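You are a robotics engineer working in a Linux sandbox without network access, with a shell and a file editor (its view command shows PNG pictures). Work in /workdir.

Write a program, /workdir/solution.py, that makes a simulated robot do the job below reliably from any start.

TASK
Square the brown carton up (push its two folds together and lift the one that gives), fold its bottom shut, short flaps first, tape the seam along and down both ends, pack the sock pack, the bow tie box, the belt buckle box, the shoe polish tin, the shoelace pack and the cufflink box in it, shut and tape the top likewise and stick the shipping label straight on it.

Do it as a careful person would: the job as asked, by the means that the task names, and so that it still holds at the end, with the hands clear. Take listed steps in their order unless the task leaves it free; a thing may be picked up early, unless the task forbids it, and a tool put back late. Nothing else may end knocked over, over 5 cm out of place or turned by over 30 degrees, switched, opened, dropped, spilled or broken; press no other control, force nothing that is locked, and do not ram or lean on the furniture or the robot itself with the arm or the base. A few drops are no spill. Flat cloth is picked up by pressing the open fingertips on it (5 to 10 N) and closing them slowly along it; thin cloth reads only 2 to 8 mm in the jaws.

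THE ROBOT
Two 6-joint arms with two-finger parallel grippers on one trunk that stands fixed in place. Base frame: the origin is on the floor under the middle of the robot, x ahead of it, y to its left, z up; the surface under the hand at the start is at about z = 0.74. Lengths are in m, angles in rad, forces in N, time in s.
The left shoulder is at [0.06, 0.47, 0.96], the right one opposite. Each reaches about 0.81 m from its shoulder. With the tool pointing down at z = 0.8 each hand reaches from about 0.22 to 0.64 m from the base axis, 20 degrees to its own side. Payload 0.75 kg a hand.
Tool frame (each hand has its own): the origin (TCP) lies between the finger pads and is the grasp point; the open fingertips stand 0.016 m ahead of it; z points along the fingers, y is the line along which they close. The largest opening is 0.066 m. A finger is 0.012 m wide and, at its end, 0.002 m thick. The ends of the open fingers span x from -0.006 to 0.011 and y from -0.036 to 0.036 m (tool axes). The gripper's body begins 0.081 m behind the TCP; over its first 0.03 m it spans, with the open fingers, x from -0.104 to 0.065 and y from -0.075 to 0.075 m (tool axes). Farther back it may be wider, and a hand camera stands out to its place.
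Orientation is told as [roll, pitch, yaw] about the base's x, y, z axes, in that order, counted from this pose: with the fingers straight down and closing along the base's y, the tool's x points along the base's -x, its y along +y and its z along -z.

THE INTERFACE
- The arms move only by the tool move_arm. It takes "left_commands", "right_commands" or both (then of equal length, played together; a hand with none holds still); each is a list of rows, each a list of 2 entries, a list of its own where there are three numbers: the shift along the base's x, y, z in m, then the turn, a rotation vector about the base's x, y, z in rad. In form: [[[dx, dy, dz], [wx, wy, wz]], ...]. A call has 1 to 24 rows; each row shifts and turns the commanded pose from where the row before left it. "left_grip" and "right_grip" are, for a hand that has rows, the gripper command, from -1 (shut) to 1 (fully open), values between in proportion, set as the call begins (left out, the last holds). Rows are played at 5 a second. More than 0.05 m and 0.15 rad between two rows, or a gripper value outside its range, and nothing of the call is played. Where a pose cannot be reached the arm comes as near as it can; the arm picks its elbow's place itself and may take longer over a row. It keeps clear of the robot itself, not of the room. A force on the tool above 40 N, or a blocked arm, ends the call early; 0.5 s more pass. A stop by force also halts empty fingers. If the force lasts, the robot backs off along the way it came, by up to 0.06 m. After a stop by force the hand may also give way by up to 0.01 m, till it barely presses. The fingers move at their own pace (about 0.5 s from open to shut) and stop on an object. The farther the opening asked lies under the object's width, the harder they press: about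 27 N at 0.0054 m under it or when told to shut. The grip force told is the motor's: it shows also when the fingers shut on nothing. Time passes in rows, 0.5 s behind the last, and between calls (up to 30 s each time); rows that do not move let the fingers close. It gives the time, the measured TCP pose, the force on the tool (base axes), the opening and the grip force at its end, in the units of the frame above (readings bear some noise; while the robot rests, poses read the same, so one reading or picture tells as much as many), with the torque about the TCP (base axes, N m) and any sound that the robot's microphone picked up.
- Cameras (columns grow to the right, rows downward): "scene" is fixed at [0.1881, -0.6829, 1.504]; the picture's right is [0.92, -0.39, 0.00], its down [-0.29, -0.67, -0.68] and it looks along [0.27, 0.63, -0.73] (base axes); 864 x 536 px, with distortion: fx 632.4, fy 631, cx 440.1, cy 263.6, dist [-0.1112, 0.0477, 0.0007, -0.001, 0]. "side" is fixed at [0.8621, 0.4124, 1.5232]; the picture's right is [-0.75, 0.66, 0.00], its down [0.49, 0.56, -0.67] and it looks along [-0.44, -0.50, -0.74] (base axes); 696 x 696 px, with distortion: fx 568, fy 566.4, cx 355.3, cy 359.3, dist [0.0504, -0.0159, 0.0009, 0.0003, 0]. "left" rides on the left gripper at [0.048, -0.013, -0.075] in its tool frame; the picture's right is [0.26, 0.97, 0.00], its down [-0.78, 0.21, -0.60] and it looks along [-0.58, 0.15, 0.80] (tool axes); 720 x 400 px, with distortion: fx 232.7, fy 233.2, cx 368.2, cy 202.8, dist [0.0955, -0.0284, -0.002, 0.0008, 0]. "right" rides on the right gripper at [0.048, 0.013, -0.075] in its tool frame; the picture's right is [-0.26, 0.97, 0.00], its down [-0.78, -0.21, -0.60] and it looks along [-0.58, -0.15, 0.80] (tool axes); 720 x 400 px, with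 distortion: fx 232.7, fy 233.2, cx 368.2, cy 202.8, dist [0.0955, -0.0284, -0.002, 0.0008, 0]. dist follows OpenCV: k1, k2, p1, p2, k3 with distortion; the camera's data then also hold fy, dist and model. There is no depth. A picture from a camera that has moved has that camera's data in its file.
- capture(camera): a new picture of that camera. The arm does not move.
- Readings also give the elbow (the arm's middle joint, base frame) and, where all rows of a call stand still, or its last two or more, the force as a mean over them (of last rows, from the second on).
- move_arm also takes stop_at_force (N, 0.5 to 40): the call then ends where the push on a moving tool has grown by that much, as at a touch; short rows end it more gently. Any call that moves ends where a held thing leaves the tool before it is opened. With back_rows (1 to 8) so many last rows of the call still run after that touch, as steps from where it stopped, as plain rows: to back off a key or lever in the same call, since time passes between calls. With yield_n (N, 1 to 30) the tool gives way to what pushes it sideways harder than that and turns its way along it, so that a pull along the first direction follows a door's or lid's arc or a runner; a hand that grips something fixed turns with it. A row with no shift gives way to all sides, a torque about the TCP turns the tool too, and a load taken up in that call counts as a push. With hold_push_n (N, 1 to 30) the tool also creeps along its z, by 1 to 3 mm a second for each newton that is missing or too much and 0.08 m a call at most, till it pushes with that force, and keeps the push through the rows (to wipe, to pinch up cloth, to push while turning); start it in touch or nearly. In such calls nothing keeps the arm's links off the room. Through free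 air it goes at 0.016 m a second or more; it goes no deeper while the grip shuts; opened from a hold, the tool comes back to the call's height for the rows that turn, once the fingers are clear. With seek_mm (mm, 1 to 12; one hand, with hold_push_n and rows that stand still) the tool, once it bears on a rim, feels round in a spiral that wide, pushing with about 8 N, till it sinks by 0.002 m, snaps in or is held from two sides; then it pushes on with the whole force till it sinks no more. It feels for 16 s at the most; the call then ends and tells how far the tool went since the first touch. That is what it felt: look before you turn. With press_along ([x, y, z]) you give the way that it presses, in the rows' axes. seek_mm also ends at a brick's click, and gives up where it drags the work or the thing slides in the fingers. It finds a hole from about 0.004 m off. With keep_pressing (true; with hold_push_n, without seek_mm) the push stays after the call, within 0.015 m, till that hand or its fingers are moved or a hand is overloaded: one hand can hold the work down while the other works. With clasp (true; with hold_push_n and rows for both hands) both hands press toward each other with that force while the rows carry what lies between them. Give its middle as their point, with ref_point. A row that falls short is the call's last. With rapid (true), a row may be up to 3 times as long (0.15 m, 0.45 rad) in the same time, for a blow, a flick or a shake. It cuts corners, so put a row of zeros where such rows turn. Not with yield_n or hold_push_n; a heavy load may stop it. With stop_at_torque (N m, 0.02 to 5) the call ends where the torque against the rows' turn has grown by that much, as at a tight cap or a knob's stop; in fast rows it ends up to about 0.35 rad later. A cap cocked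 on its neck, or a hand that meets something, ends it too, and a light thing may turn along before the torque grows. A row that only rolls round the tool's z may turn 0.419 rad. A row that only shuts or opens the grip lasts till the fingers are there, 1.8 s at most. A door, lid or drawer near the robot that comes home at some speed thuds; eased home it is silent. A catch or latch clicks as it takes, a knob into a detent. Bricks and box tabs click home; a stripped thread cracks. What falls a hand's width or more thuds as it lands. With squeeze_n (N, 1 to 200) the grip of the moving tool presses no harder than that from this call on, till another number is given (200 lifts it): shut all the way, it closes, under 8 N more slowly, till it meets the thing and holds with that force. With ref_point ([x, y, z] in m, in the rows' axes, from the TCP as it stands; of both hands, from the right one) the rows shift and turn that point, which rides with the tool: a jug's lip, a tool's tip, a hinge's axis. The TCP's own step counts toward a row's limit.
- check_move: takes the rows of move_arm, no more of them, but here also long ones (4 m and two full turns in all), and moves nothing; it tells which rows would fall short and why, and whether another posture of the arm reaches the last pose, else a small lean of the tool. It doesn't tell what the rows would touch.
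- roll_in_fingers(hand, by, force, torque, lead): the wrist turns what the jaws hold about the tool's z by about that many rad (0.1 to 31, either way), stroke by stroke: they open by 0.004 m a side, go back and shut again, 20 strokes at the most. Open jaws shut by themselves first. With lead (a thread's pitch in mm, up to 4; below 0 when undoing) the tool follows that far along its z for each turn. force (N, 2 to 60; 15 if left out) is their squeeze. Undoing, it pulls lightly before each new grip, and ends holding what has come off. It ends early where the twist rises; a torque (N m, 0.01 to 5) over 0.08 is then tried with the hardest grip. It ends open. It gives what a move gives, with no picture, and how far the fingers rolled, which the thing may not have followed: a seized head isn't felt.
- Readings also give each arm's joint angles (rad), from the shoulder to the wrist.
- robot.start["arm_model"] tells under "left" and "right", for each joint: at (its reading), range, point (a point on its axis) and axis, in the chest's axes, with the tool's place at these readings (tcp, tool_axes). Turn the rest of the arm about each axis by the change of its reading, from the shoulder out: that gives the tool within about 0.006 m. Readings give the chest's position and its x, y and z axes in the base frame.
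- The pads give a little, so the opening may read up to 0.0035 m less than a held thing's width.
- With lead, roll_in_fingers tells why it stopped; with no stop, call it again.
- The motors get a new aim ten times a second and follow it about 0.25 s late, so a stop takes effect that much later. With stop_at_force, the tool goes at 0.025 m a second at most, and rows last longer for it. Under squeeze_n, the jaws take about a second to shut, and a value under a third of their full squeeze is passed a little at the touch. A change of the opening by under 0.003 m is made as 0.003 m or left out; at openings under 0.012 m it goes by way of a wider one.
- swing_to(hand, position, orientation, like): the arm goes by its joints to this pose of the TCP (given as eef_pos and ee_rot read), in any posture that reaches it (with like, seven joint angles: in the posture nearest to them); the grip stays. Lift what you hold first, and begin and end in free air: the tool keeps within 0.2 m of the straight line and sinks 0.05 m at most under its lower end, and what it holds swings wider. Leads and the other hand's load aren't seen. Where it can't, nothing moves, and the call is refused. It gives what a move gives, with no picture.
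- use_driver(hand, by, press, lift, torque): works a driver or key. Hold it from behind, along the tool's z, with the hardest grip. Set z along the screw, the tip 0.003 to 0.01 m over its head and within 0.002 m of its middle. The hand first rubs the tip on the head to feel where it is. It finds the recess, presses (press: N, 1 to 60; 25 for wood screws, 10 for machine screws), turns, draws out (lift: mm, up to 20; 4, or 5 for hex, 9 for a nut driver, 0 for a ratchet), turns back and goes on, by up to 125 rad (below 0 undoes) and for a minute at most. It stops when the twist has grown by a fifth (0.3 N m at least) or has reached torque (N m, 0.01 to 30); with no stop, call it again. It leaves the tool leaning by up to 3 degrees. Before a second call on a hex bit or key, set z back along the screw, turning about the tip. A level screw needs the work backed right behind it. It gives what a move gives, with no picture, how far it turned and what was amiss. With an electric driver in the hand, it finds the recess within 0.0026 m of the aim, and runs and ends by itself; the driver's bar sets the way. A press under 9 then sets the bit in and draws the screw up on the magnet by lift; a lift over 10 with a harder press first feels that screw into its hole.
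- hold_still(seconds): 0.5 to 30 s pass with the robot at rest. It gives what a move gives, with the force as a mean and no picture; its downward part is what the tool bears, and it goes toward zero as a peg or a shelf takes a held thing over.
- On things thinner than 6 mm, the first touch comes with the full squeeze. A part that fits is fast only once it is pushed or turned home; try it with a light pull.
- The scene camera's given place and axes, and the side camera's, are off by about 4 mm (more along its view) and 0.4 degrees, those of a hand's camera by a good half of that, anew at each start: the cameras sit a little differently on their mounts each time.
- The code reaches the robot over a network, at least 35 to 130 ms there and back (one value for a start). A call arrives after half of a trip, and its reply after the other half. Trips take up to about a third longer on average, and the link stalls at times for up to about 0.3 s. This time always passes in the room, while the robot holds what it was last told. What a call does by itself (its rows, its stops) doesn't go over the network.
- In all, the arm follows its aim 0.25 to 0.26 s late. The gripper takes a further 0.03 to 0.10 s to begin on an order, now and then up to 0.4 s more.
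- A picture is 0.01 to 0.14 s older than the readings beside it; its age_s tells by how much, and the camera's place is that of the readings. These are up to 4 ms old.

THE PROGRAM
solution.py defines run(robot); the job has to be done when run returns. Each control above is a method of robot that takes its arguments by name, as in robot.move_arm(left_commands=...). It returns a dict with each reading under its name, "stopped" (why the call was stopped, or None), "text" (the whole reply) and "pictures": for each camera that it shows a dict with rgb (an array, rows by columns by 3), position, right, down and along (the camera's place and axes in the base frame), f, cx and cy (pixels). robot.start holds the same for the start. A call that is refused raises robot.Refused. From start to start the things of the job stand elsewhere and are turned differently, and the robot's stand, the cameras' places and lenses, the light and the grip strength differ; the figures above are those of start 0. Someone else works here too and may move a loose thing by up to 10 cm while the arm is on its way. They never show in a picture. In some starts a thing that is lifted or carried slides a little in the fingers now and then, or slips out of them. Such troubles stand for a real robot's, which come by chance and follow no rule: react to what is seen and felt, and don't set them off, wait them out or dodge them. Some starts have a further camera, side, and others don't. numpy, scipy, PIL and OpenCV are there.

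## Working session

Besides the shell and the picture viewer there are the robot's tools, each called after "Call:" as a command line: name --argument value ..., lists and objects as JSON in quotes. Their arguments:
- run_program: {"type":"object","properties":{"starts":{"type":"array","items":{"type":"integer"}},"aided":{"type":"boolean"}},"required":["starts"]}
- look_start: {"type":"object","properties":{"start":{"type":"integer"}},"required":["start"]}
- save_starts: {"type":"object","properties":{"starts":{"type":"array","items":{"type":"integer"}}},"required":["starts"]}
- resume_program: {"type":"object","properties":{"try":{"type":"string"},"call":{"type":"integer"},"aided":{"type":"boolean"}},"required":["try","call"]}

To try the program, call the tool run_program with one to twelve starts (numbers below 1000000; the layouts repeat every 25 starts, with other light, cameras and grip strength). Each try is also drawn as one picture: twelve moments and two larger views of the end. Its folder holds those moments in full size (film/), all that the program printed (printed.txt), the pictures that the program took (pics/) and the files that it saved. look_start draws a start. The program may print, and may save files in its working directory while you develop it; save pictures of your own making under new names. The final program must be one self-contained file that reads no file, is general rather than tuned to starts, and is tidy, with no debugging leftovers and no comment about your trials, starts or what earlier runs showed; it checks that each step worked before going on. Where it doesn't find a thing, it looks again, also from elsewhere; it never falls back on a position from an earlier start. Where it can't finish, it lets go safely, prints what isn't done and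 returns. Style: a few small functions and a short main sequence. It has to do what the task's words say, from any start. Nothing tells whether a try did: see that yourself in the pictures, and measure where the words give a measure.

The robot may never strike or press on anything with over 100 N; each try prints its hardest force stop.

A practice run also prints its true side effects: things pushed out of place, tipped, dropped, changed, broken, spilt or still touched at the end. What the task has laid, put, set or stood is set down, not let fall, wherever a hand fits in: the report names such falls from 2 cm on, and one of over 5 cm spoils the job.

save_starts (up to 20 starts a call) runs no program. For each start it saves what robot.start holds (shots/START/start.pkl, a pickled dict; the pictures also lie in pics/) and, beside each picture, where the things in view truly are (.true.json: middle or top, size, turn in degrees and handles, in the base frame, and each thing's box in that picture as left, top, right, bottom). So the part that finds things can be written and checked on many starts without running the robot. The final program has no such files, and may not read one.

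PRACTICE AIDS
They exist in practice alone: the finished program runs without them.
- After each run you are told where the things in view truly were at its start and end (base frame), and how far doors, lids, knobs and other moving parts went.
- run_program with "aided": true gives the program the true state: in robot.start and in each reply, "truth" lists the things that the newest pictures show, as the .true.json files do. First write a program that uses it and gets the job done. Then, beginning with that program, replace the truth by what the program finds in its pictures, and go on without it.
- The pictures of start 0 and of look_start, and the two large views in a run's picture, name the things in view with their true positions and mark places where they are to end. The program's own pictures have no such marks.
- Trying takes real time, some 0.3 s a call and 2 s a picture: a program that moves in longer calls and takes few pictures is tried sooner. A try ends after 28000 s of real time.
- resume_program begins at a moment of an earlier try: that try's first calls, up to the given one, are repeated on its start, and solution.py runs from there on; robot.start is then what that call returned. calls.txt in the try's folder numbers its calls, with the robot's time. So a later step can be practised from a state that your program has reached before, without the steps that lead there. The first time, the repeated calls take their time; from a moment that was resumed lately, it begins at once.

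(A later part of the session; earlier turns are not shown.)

```bash
cd /workdir && wc -l src/*.py && cat src/a_geometry.py src/b_arm.py src/c_plan.py
```

```text
   44 src/a_geometry.py
  153 src/b_arm.py
   82 src/c_plan.py
  144 src/d_vision.py
  100 src/e_things.py
   87 src/f_survey.py
  140 src/g_goods.py
  124 src/h_square.py
   53 src/i_flaps.py
  136 src/j_tape.py
   43 src/k_label.py
   28 src/z_main.py
 1134 total
"""Set up a folding carton, tape its bottom, pack it, tape its top and label it.

Poses are pairs (position, axes) in the base frame, solids are triples (middle, axes, half sizes), and a place is
x, y and a heading on the table. Both arms and the cameras are first calibrated on the flat carton's outline.
"""
import contextlib
import copy
import cv2
import numpy as np
from scipy import ndimage
from scipy.optimize import least_squares, minimize
from scipy.spatial.transform import Rotation
SECTION='Geometry'
X,Y,Z=np.eye(3); NO_PUSH=np.zeros(3); DOWN=np.diag([-1.,1,-1]); TABLE=0.74; rad=np.radians
class Trouble(Exception):
    """Something that keeps a step from being done."""
class Unreachable(Trouble):
    """A pose or a way that an arm cannot take."""
def rx(a): c,s=np.cos(a),np.sin(a); return np.array([[1,0,0],[0,c,-s],[0,s,c]])
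def ry(a): c,s=np.cos(a),np.sin(a); return np.array([[c,0,s],[0,1,0],[-s,0,c]])
def rz(a): c,s=np.cos(a),np.sin(a); return np.array([[c,-s,0],[s,c,0],[0,0,1]])
def rv(vector): return Rotation.from_rotvec(vector).as_matrix()
def turn_of(M): return Rotation.from_matrix(M).as_rotvec()
def norm(v): return np.linalg.norm(v,axis=-1)
def unit(v): return np.asarray(v,float)/norm(v)
def ramp(x,zero,one): return np.clip((x-zero)/(one-zero),0,1)
def wrap(angle,period=2*np.pi): return (angle+period/2)%period-period/2
def spot(place,height=0): return np.array([place[0],place[1],TABLE+height])
def tool(z,y):
    """Axes with the given z and a y as near as may be to the given one."""
    z=unit(z); y=unit(y-z*np.dot(y,z)); return np.column_stack([np.cross(y,z),y,z])
def up(pose,height): return pose[0]+Z*height,pose[1]
def block(low,high): return np.add(low,high)/2,np.eye(3),np.subtract(high,low)/2
def corners(solid): return solid[0]+CORNERS*solid[2]@solid[1].T
def stack(solids): return tuple(np.array(part) for part in zip(*solids))
def gaps(spheres,stacked):
    """Distance of each sphere (x, y, z, radius) from each of the stacked solids."""
    middles,axes,halves=stacked; out=np.abs(np.einsum('sbi,bij->sbj',spheres[:,None,:3]-middles,axes))-halves
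    return norm(np.maximum(out,0))+np.minimum(out.max(2),0)-spheres[:,3:]
def footing(solid,others):
    """Distance of a solid's footprint from some upright solids."""
    grid=np.array([[x,y,0] for x in np.linspace(-1,1,5) for y in np.linspace(-1,1,5)]); points=spot(solid[0],0.003)+grid*solid[2]@solid[1].T
    return gaps(np.column_stack([points,np.zeros(len(points))]),stack(others)).min()
SECTION='The arms'
SIDE={'left':-1,'right':1}; UPPER_ARM=np.array([0.05955,0,0.3]); FOREARM=0.3; WRIST=0.1997; FLANGE=np.array([[0,0,1.],[0,1,0],[-1,0,0]])
LOW=np.array([-3.054,-1.815,0.035,-3.054,-1.833,-3.054]); HIGH=np.array([3.054,1.222,3.107,3.054,2.199,3.054])
PARK=np.array([-1.3,-0.6,2.35,0,0.7,0])
NOTE='How far each joint trails its aim through friction (rad) and gives under load (rad per N m).'
FRICTION=np.array([5.,13,10,5,3,7])*0.001; GIVE=np.array([12.5,6,4,13,7,20])*0.001; MOST_BIAS=GIVE*[5,6,4,1.5,2,0.5]
def shoulder(hand): return np.array([0.06,-0.47*SIDE[hand],0.96])
def chain(hand,q):
    """The tool's pose, and a point on each joint's axis with that axis."""
    side=SIDE[hand]; base=shoulder(hand); A=rz(side*q[0]); B=A@ry(q[1]); C=B@ry(q[2]-np.pi/2); D=C@rx(side*q[3]); E=D@ry(q[4]); F=E@rx(side*q[5])
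    elbow=base+B@UPPER_ARM; wrist=elbow+C[:,0]*FOREARM; axes=[side*A[:,2],A[:,1],B[:,1],side*C[:,0],D[:,1],side*E[:,0]]
    return wrist+F[:,0]*WRIST,F@FLANGE,np.array([base,base,elbow,wrist,wrist,wrist]),np.array(axes)
def inverse(hand,p,M,near):
    """The joints for a tool pose, with the wrist flipped the way that is nearer to `near`."""
    side=SIDE[hand]; wrist=p-M[:,2]*WRIST-shoulder(hand); upper=norm(UPPER_ARM); far=min(norm(wrist),upper+FOREARM-0.0001)
    crook=np.arctan2(UPPER_ARM[0],UPPER_ARM[2]); inner=np.arccos(np.clip((upper**2+far**2-FOREARM**2)/(2*upper*far),-1,1))
    yaw=np.arctan2(wrist[1],wrist[0]); lift=np.arctan2(norm(wrist[:2]),wrist[2])-inner-crook
    elbow=np.pi-np.arccos((upper**2+FOREARM**2-far**2)/(2*upper*FOREARM))+crook
    W=(rz(yaw)@ry(lift+elbow-np.pi/2)).T@M@FLANGE.T; bend=np.arccos(np.clip(W[0,0],-1,1))
    both=[np.array([side*yaw,lift,elbow,side*np.arctan2(k*W[1,0],-k*W[2,0]),k*bend,side*np.arctan2(k*W[0,1],k*W[0,2])]) for k in (1,-1)]
    return min(both,key=lambda q:np.abs(q-near).sum())
def told_pose(reply,hand): return np.array(reply[hand+'_eef_pos']),Rotation.from_euler('xyz',reply[hand+'_ee_rot']).as_matrix()@DOWN
class Arm:
    """One soft arm: where it is meant to be (q), how it is off (errors), and what it holds and pushes with."""
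    def __init__(s,name,reply):
        s.name=name; s.errors=np.zeros(18); s.grip=1; s.halt(reply); s.let_go()
    def read(s,reply): return inverse(s.name,*told_pose(reply,s.name),np.delete(reply[s.name+'_joint angles'],2))
    def halt(s,reply):
        """Take up from wherever the arm has been stopped."""
        s.q=s.read(reply); s.sent=told_pose(reply,s.name); s.in_step=False; s.way=np.zeros(6); s.pushed=NO_PUSH; s.relax()
    def relax(s): s.push=NO_PUSH; s.give=np.zeros(3); s.bias=np.zeros(6)
    def let_go(s): s.held=np.zeros((0,4)); s.lever=np.zeros(3); s.load=np.zeros(3),0; s.widest=1
    def pose(s,q=None,errors=None):
        """The tool's true pose; the errors are the joints' offsets and the shoulder's shift and turn."""
        errors=s.errors if errors is None else errors; p,M=chain(s.name,(s.q if q is None else q)+errors[:6])[:2]; base=shoulder(s.name); B=rv(errors[9:12])
        return base+B@(p-base)+errors[6:9],B@M
    def solve(s,pose,near):
        base=shoulder(s.name); B=rv(s.errors[9:12]).T
        q=inverse(s.name,base+B@(pose[0]-s.errors[6:9]-base),B@pose[1],near+s.errors[:6])-s.errors[:6]
        if (q<LOW+0.03).any() or (q>HIGH-0.03).any() or q[2]<0.5: raise Unreachable(f'the {s.name} hand cannot reach {pose[0].round(2)}')
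        return q
    def follow(s,pose,last):
        """Joints for a pose close by; where the wrist is straight they give up a little of its turn."""
        try:
            q=s.solve(pose,last)
            if np.abs(q-last).max()<0.3: return q
        except Unreachable:
            if abs(last[4])>0.3: raise
        q=last
        for _ in range(7):
            p,M=s.pose(q); points,axes=chain(s.name,q+s.errors[:6])[2:]; miss=pose[0]-p; twist=turn_of(pose[1]@M.T)
            J=np.vstack([np.cross(axes,p-points).T*1000,axes.T*60,np.eye(6)*3])
            q=np.clip(q+np.linalg.lstsq(J,np.r_[miss*1000,twist*60,(last-q)*3],rcond=None)[0],LOW+0.03,HIGH-0.03)
        if norm(miss)>0.002 or norm(twist)>0.06: raise Unreachable(f'the {s.name} hand cannot pass {pose[0].round(2)}')
        return q
    def track(s,poses,step=0.03,q=None):
        """Joints along straight lines through the poses."""
        q=s.q if q is None else q; path=[]
        for (p,M),goal in zip([s.pose(q)]+poses,poses):
            shift=goal[0]-p; turn=turn_of(goal[1]@M.T); n=int(max(norm(shift)/step,norm(turn)/0.1))+1
            for k in range(1,n+1): q=s.follow((p+shift*k/n,rv(turn*k/n)@M),q); path.append(q)
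        return path
    def can_track(s,poses):
        try: return bool(s.track(poses))
        except Unreachable: return False
    def sweep(s,goal): return list(np.linspace(s.q,goal,int(np.abs(goal-s.q).max()/0.1)+2)[1:])
    def aim(s,q,part=1):
        """The pose to command so that the arm comes to q in spite of friction, weight and its push."""
        s.way=np.clip(s.way+(q-s.q)/0.002,-1,1); s.q=q; p,M,points,axes=chain(s.name,q); force=s.pushed*(1-part)+s.push*part
        if part==1: s.pushed=s.push
        def torque(at,force): return np.cross(axes,p+M@at-points)@force
        lead=torque(-0.1*Z,Z)*[0,0.055,0,0.16,0.12,0]+GIVE*(torque(s.load[0],Z*s.load[1])+torque(s.lever,force))
        return chain(s.name,np.clip(q+FRICTION*s.way+s.bias+lead,LOW+0.005,HIGH-0.005))[:2]
class Rig:
    """The robot with both its arms. Moves take each hand's way under that hand's name."""
    def __init__(s,robot):
        s.robot=robot; s.reply=robot.start; s.arms={hand:Arm(hand,s.reply) for hand in SIDE}; s.left,s.right=s.arms.values(); s.scene_errors=np.zeros(6); s.heard=''
    def call(s,name,**arguments):
        s.reply=getattr(s.robot,name)(**arguments); s.heard+=s.reply['text'].partition('heard:')[2].partition('\n')[0]
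        if 'left the tool' in s.reply['text']: s.left.halt(s.reply); s.right.halt(s.reply)
        return s.reply
    def other(s,arm): return s.left if arm is s.right else s.right
    def at(s,arm): return arm.pose(arm.read(s.reply))
    def width(s,arm): return s.reply[arm.name+'_width']
    def wait(s,seconds): s.call('hold_still',seconds=seconds)
    def play(s,**paths):
        """Go through lists of joints; tells whether nothing stopped the arms."""
        n=max(map(len,paths.values())); rows={hand:[] for hand in paths}
        for k in range(n):
            steps={}
            for hand,path in paths.items():
                arm=s.arms[hand]; p,M=arm.aim(path[min(k,len(path)-1)],(k+1)/n); steps[hand]=np.array([p-arm.sent[0],turn_of(M@arm.sent[1].T)]); arm.sent=p,M
            parts=int(max((norm(step)/[0.049,0.148]).max() for step in steps.values()))+1
            for hand,step in steps.items(): rows[hand]+=[(step/parts).tolist()]*parts
        for k in range(0,len(rows[hand]),24):
            reply=s.call('move_arm',**{hand+'_commands':rows[hand][k:k+24] for hand in paths},**{hand+'_grip':s.arms[hand].grip for hand in paths})
            if reply['stopped'] or 'out of reach' in reply['text']:
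                for hand in paths: s.arms[hand].halt(reply)
                return False
        return True
    def grip(s,arm,grip):
        """Move the fingers and return their opening."""
        arm.grip=grip; s.play(**{arm.name:[arm.q]*5}); return s.width(arm)
    def go(s,step=0.015,**ways):
        """Go straight to a pose, or through a list of poses."""
        return s.play(**{hand:s.arms[hand].track(way if isinstance(way,list) else [way],step) for hand,way in ways.items()})
    def settle(s,*arms,within=0.002):
        """Make up for what the resting arms are off."""
        for _ in range(3):
            todo={}
            for arm in arms:
                lag=arm.q-arm.read(s.reply); (p,M),(p_now,M_now)=arm.pose(),s.at(arm); big=np.abs(lag)>0.0015
                if norm(p-p_now)>within or norm(turn_of(M@M_now.T))>5*within:
                    arm.bias+=np.clip(lag,-0.03,0.03)*big; arm.way=np.where(big&(arm.way*lag<0),0.7*np.sign(lag),arm.way); todo[arm.name]=[arm.q]
            if not todo or not s.play(**todo): return
    def servo(s,**ways):
        """Go through lists of steps (pose, push, normal), a call each, making up for what the soft joints have lagged.
        Where a normal is given the hand keeps its push along it and finds its own place.
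        Tells whether all went through, with no stop and no jaws pried open."""
        for steps in zip(*ways.values()):
            steps={s.arms[hand]:step for hand,step in zip(ways,steps)}
            for arm,step in steps.items(): arm.push=step[1]
            if not s.go(0.012,**{arm.name:(step[0][0]+arm.give,step[0][1]) for arm,step in steps.items()}): return False
            for arm,((p,M),_,*normals) in steps.items():
                p_now,M_now=s.at(arm)
                for normal in normals:
                    arm.give=np.clip(arm.give+normal*(normal@(p_now-p-arm.give+(M_now-M)@arm.lever)),-0.02,0.02); arm.q=arm.follow((p+arm.give,M),arm.q)
                lag=arm.q-arm.read(s.reply); arm.bias=np.clip(arm.bias+0.7*lag*(np.abs(lag)>0.0015),-MOST_BIAS,MOST_BIAS)
                if s.width(arm)>arm.widest: return False
        return True
    def steer(s,**ways):
        """Servo through poses in free air."""
        return s.servo(**{hand:[(pose,NO_PUSH) for pose in way] for hand,way in ways.items()})
    def swing(s,arm,q):
        """Let the robot itself take an arm to these joints, which also brings the commanded pose back in step."""
        before=arm.q; p,M=arm.aim(q); angles=Rotation.from_matrix(M@DOWN.T).as_euler('xyz')
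        try: reply=s.call('swing_to',hand=arm.name,position=p.tolist(),orientation=angles.tolist(),like=np.insert(q,2,0).tolist())
        except s.robot.Refused: arm.q=before; return s.play(**{arm.name:arm.sweep(q)})
        arm.sent=p,M; arm.in_step=True
        if reply['stopped']: arm.halt(reply)
        return arm.in_step
    def slew(s,arm,goal):
        """Straight move of the joints; rows cannot pass a straight wrist, so that stretch is swung."""
        path=arm.sweep(goal); least=0.12 if min(arm.q[4],goal[4])>0.12 else 0.3
        while path:
            bent=[abs(q[4])>least for q in path]
            if bent[0] and abs(arm.q[4])>least and arm.in_step: n=(bent+[False]).index(False); fine=s.play(**{arm.name:path[:n]})
            else: n=min((bent+[True]).index(True)+1,len(path),10); fine=s.swing(arm,path[n-1])
            if not fine: return False
            if np.abs(arm.read(s.reply)-arm.q).max()>0.5 and abs(arm.q[4])>0.12: arm.halt(s.reply); return False
            path=path[n:]
        return True
    def shoot(s,name): return View(s,name,s.robot.capture(camera=name)['pictures'][name])
SECTION='Ways through free air'
NOTE='Spheres (x, y, z, radius) that cover a finger and the rest of the hand, in tool axes.'
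FINGER=np.array([[.002,.002,.012,.005],[.001,.005,-.002,.010],[0,.008,-.02,.016],[.012,.011,-.043,.016],[-.012,.011,-.043,.016],[0,.01,-.065,.021]])
PALM=np.array([[0,y,-.086,.023] for y in (-.058,-.03,0,.03,.058)]+[[0,0,-.115,.04],[0,.03,-.115,.028],[0,-.03,-.115,.028],[0,0,-.16,.035],[0,0,-.2,.042],[-.094,0,-.112,.033],[-.055,0,-.125,.02],[.055,0,-.08,.016],[.04,0,-.095,.016]])
FINGERTIPS=np.array([[x,y,0.016] for x in (-0.004,0.007) for y in (-0.002,0.002)]); TIP=FINGERTIPS.mean(0)
NOTE="The layer of things on the table, what stands behind it, and the robot's own deck."
ROOM=[block([-1,-2,0],[2,2,.82]),block([.69,-2,0],[2,2,1.06]),block([-.5,-.62,0],[.16,.62,.83])]; DECK=stack(ROOM[2:])
WRISTS=np.array([[0,0,1.5,*wrist] for wrist in [(0,1,0),(0,-1,0),(2,-1,-2),(2,1,-2),(-2,1,2),(-2,-1,2),(3,1,0),(-3,1,0),(2,1,2),(-2,1,-2)]])
def poke(point,normal,M):
    """Pose in which the shut fingertips, turned as M, touch a point of a face."""
    return point-M@TIP-normal*((FINGERTIPS-TIP)@M.T@normal).min(),M
def attitude(spin,across,along):
    """Axes of a hand that points down, spun by some degrees and slanted by two slopes."""
    return tool([across,along,-1],rz(rad(spin))@Y)
def raised(arm,pose,height):
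    """A pose above the given one, leant towards the shoulder if the arm needs that."""
    axis=unit(np.cross(pose[0]-shoulder(arm.name),Z))
    for lean in np.arange(0,0.7,0.1):
        p,M=pose[0]+Z*height,rv(axis*lean)@pose[1]
        if norm(p-M[:,2]*WRIST-shoulder(arm.name))<0.58: break
    return p,M
def lift_off(rig,arm):
    """Take a hand that is not parked straight up from whatever it touches."""
    arm.relax(); way=[rig.at(arm),raised(arm,rig.at(arm),0.05)]
    if not np.allclose(arm.q,PARK) and arm.can_track(way): rig.go(**{arm.name:way})
def body(arm,q,grip=None):
    """Spheres that cover the arm, its hand and what the hand holds."""
    p,M,points,_=chain(arm.name,q+arm.errors[:6]); finger=FINGER+[0,0.0165*((arm.grip if grip is None else grip)+1),0,0]
    hand=np.vstack([finger,finger*[1,-1,1,1],PALM,arm.held]); links=np.vstack([np.linspace(points[2],points[3],7)[:-1],np.linspace(points[2],points[0],7)[1:4]])
    return np.vstack([np.column_stack([p+hand[:,:3]@M.T,hand[:,3]]),np.column_stack([links,np.full(len(links),0.042)])])
def room_for(arm,pose,stacked,grip):
    """How far the arm keeps from the solids at a pose, less a little if its elbow or wrist is nearly straight."""
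    for near in WRISTS[:3]:
        try: q=arm.solve(pose,near)
        except Unreachable: continue
        spheres=body(arm,q,grip); return min(gaps(spheres,stacked).min(),gaps(spheres,DECK).min()*2-0.025,0.012)-0.01*ramp(q[2],0.9,0.5)-0.01*ramp(abs(q[4]),0.5,0.1)
    return -1
def join(start,goal,clear):
    """Grow a random tree of clear joint moves from either end until the two meet."""
    trees=[[[start]],[[goal]]]; chance=np.random.default_rng(0); low=LOW+[1.6,.7,.55,.05,2.2 if min(start[4],goal[4])>0 else .05,.05]
    for k in range(1500):
        q=start+(goal-start)*chance.random()+chance.normal([0,-.25,0,0,0,0],np.array([.3,.35,.3,.5,.5,.5])*(1+k/300)); q=np.clip(q,low,HIGH-[1,.05,.3,.05,.05,.05])
        near=min(trees[k%2],key=lambda way:np.abs(way[-1]-q).sum()); q=near[-1]+(q-near[-1])*min(1,chance.uniform(0.15,1.5)/np.abs(q-near[-1]).max())
        if clear(near[-1],q):
            trees[k%2].append(near+[q]); far=min(trees[1-k%2],key=lambda way:np.abs(way[-1]-q).sum())
            if clear(q,far[-1]): return (near+[q]+far[::-1])[::1-2*(k%2)]
    raise Unreachable('there is no free way for the arm')
def route(arm,goal,other,solids):
    """Corners of a joint path to the goal that keeps clear of the solids and of the other arm."""
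    stacked=stack(ROOM+solids); them=body(other,other.q)
    def room(q):
        mine=body(arm,q); return np.append(gaps(mine,stacked).min(0),(norm(mine[:,None,:3]-them[:,:3])-mine[:,3:]-them[:,3]).min()-0.015)
    ends=[(q,room(q)) for q in (arm.q,goal)]
    def free(q): return (room(q)>=np.min([np.minimum(0.025,there-0.004+0.03*np.abs(q-end).max()) for end,there in ends],0)).all()
    def clear(a,b):
        n=int(np.abs((b-a)*[1,1,1,.5,.6,.35]).max()/0.035)+1
        return all(free(a+(b-a)*k/n) for k in sorted(range(1,n+1),key=lambda k:-(k&-k)))
    if clear(arm.q,goal): return [goal]
    way=join(arm.q,goal,clear)
    for _ in range(2):
        rest=[q for a,b in zip(way,way[1:]) for q in ((a+b)/2,b)]; way=way[:1]
        while rest:
            k=next(k for k in reversed(range(len(rest))) if k==0 or clear(way[-1],rest[k])); way.append(rest[k]); rest=rest[k+1:]
    return way[1:]
def posture(arm,poses,fits=lambda path:True):
    """Joints for the first of the poses from which all of them can be followed."""
    seen=[]; paths=[]; trouble=Unreachable(f'the {arm.name} arm has no fit posture')
    for near in WRISTS:
        try:
            q=arm.solve(poses[0],near)
            if not any(np.allclose(q,other) for other in seen): seen.append(q); paths.append(np.array([q]+arm.track(poses[1:],q=q)))
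        except Unreachable as why: trouble=why
    paths=list(filter(fits,paths))
    if not paths: raise trouble
    return min(paths,key=lambda path:np.abs(np.diff(path,axis=0)).sum()+0.3*np.abs(path[0]-arm.q).sum()+0.5*np.abs(path[:,3]).max())[0]
def travel(rig,arm,goal,solids,grip=None):
    """Bring an arm through free air to some joints, or to the start of a list of poses."""
    q=posture(arm,goal) if isinstance(goal,list) else goal; arm.relax()
    if grip is not None and grip!=arm.grip: rig.grip(arm,grip)
    for _ in range(4):
        if np.allclose(arm.q,q) or all(rig.slew(arm,corner) for corner in route(arm,q,rig.other(arm),solids)): return
    raise Unreachable(f'the {arm.name} arm is held up on its way')
```

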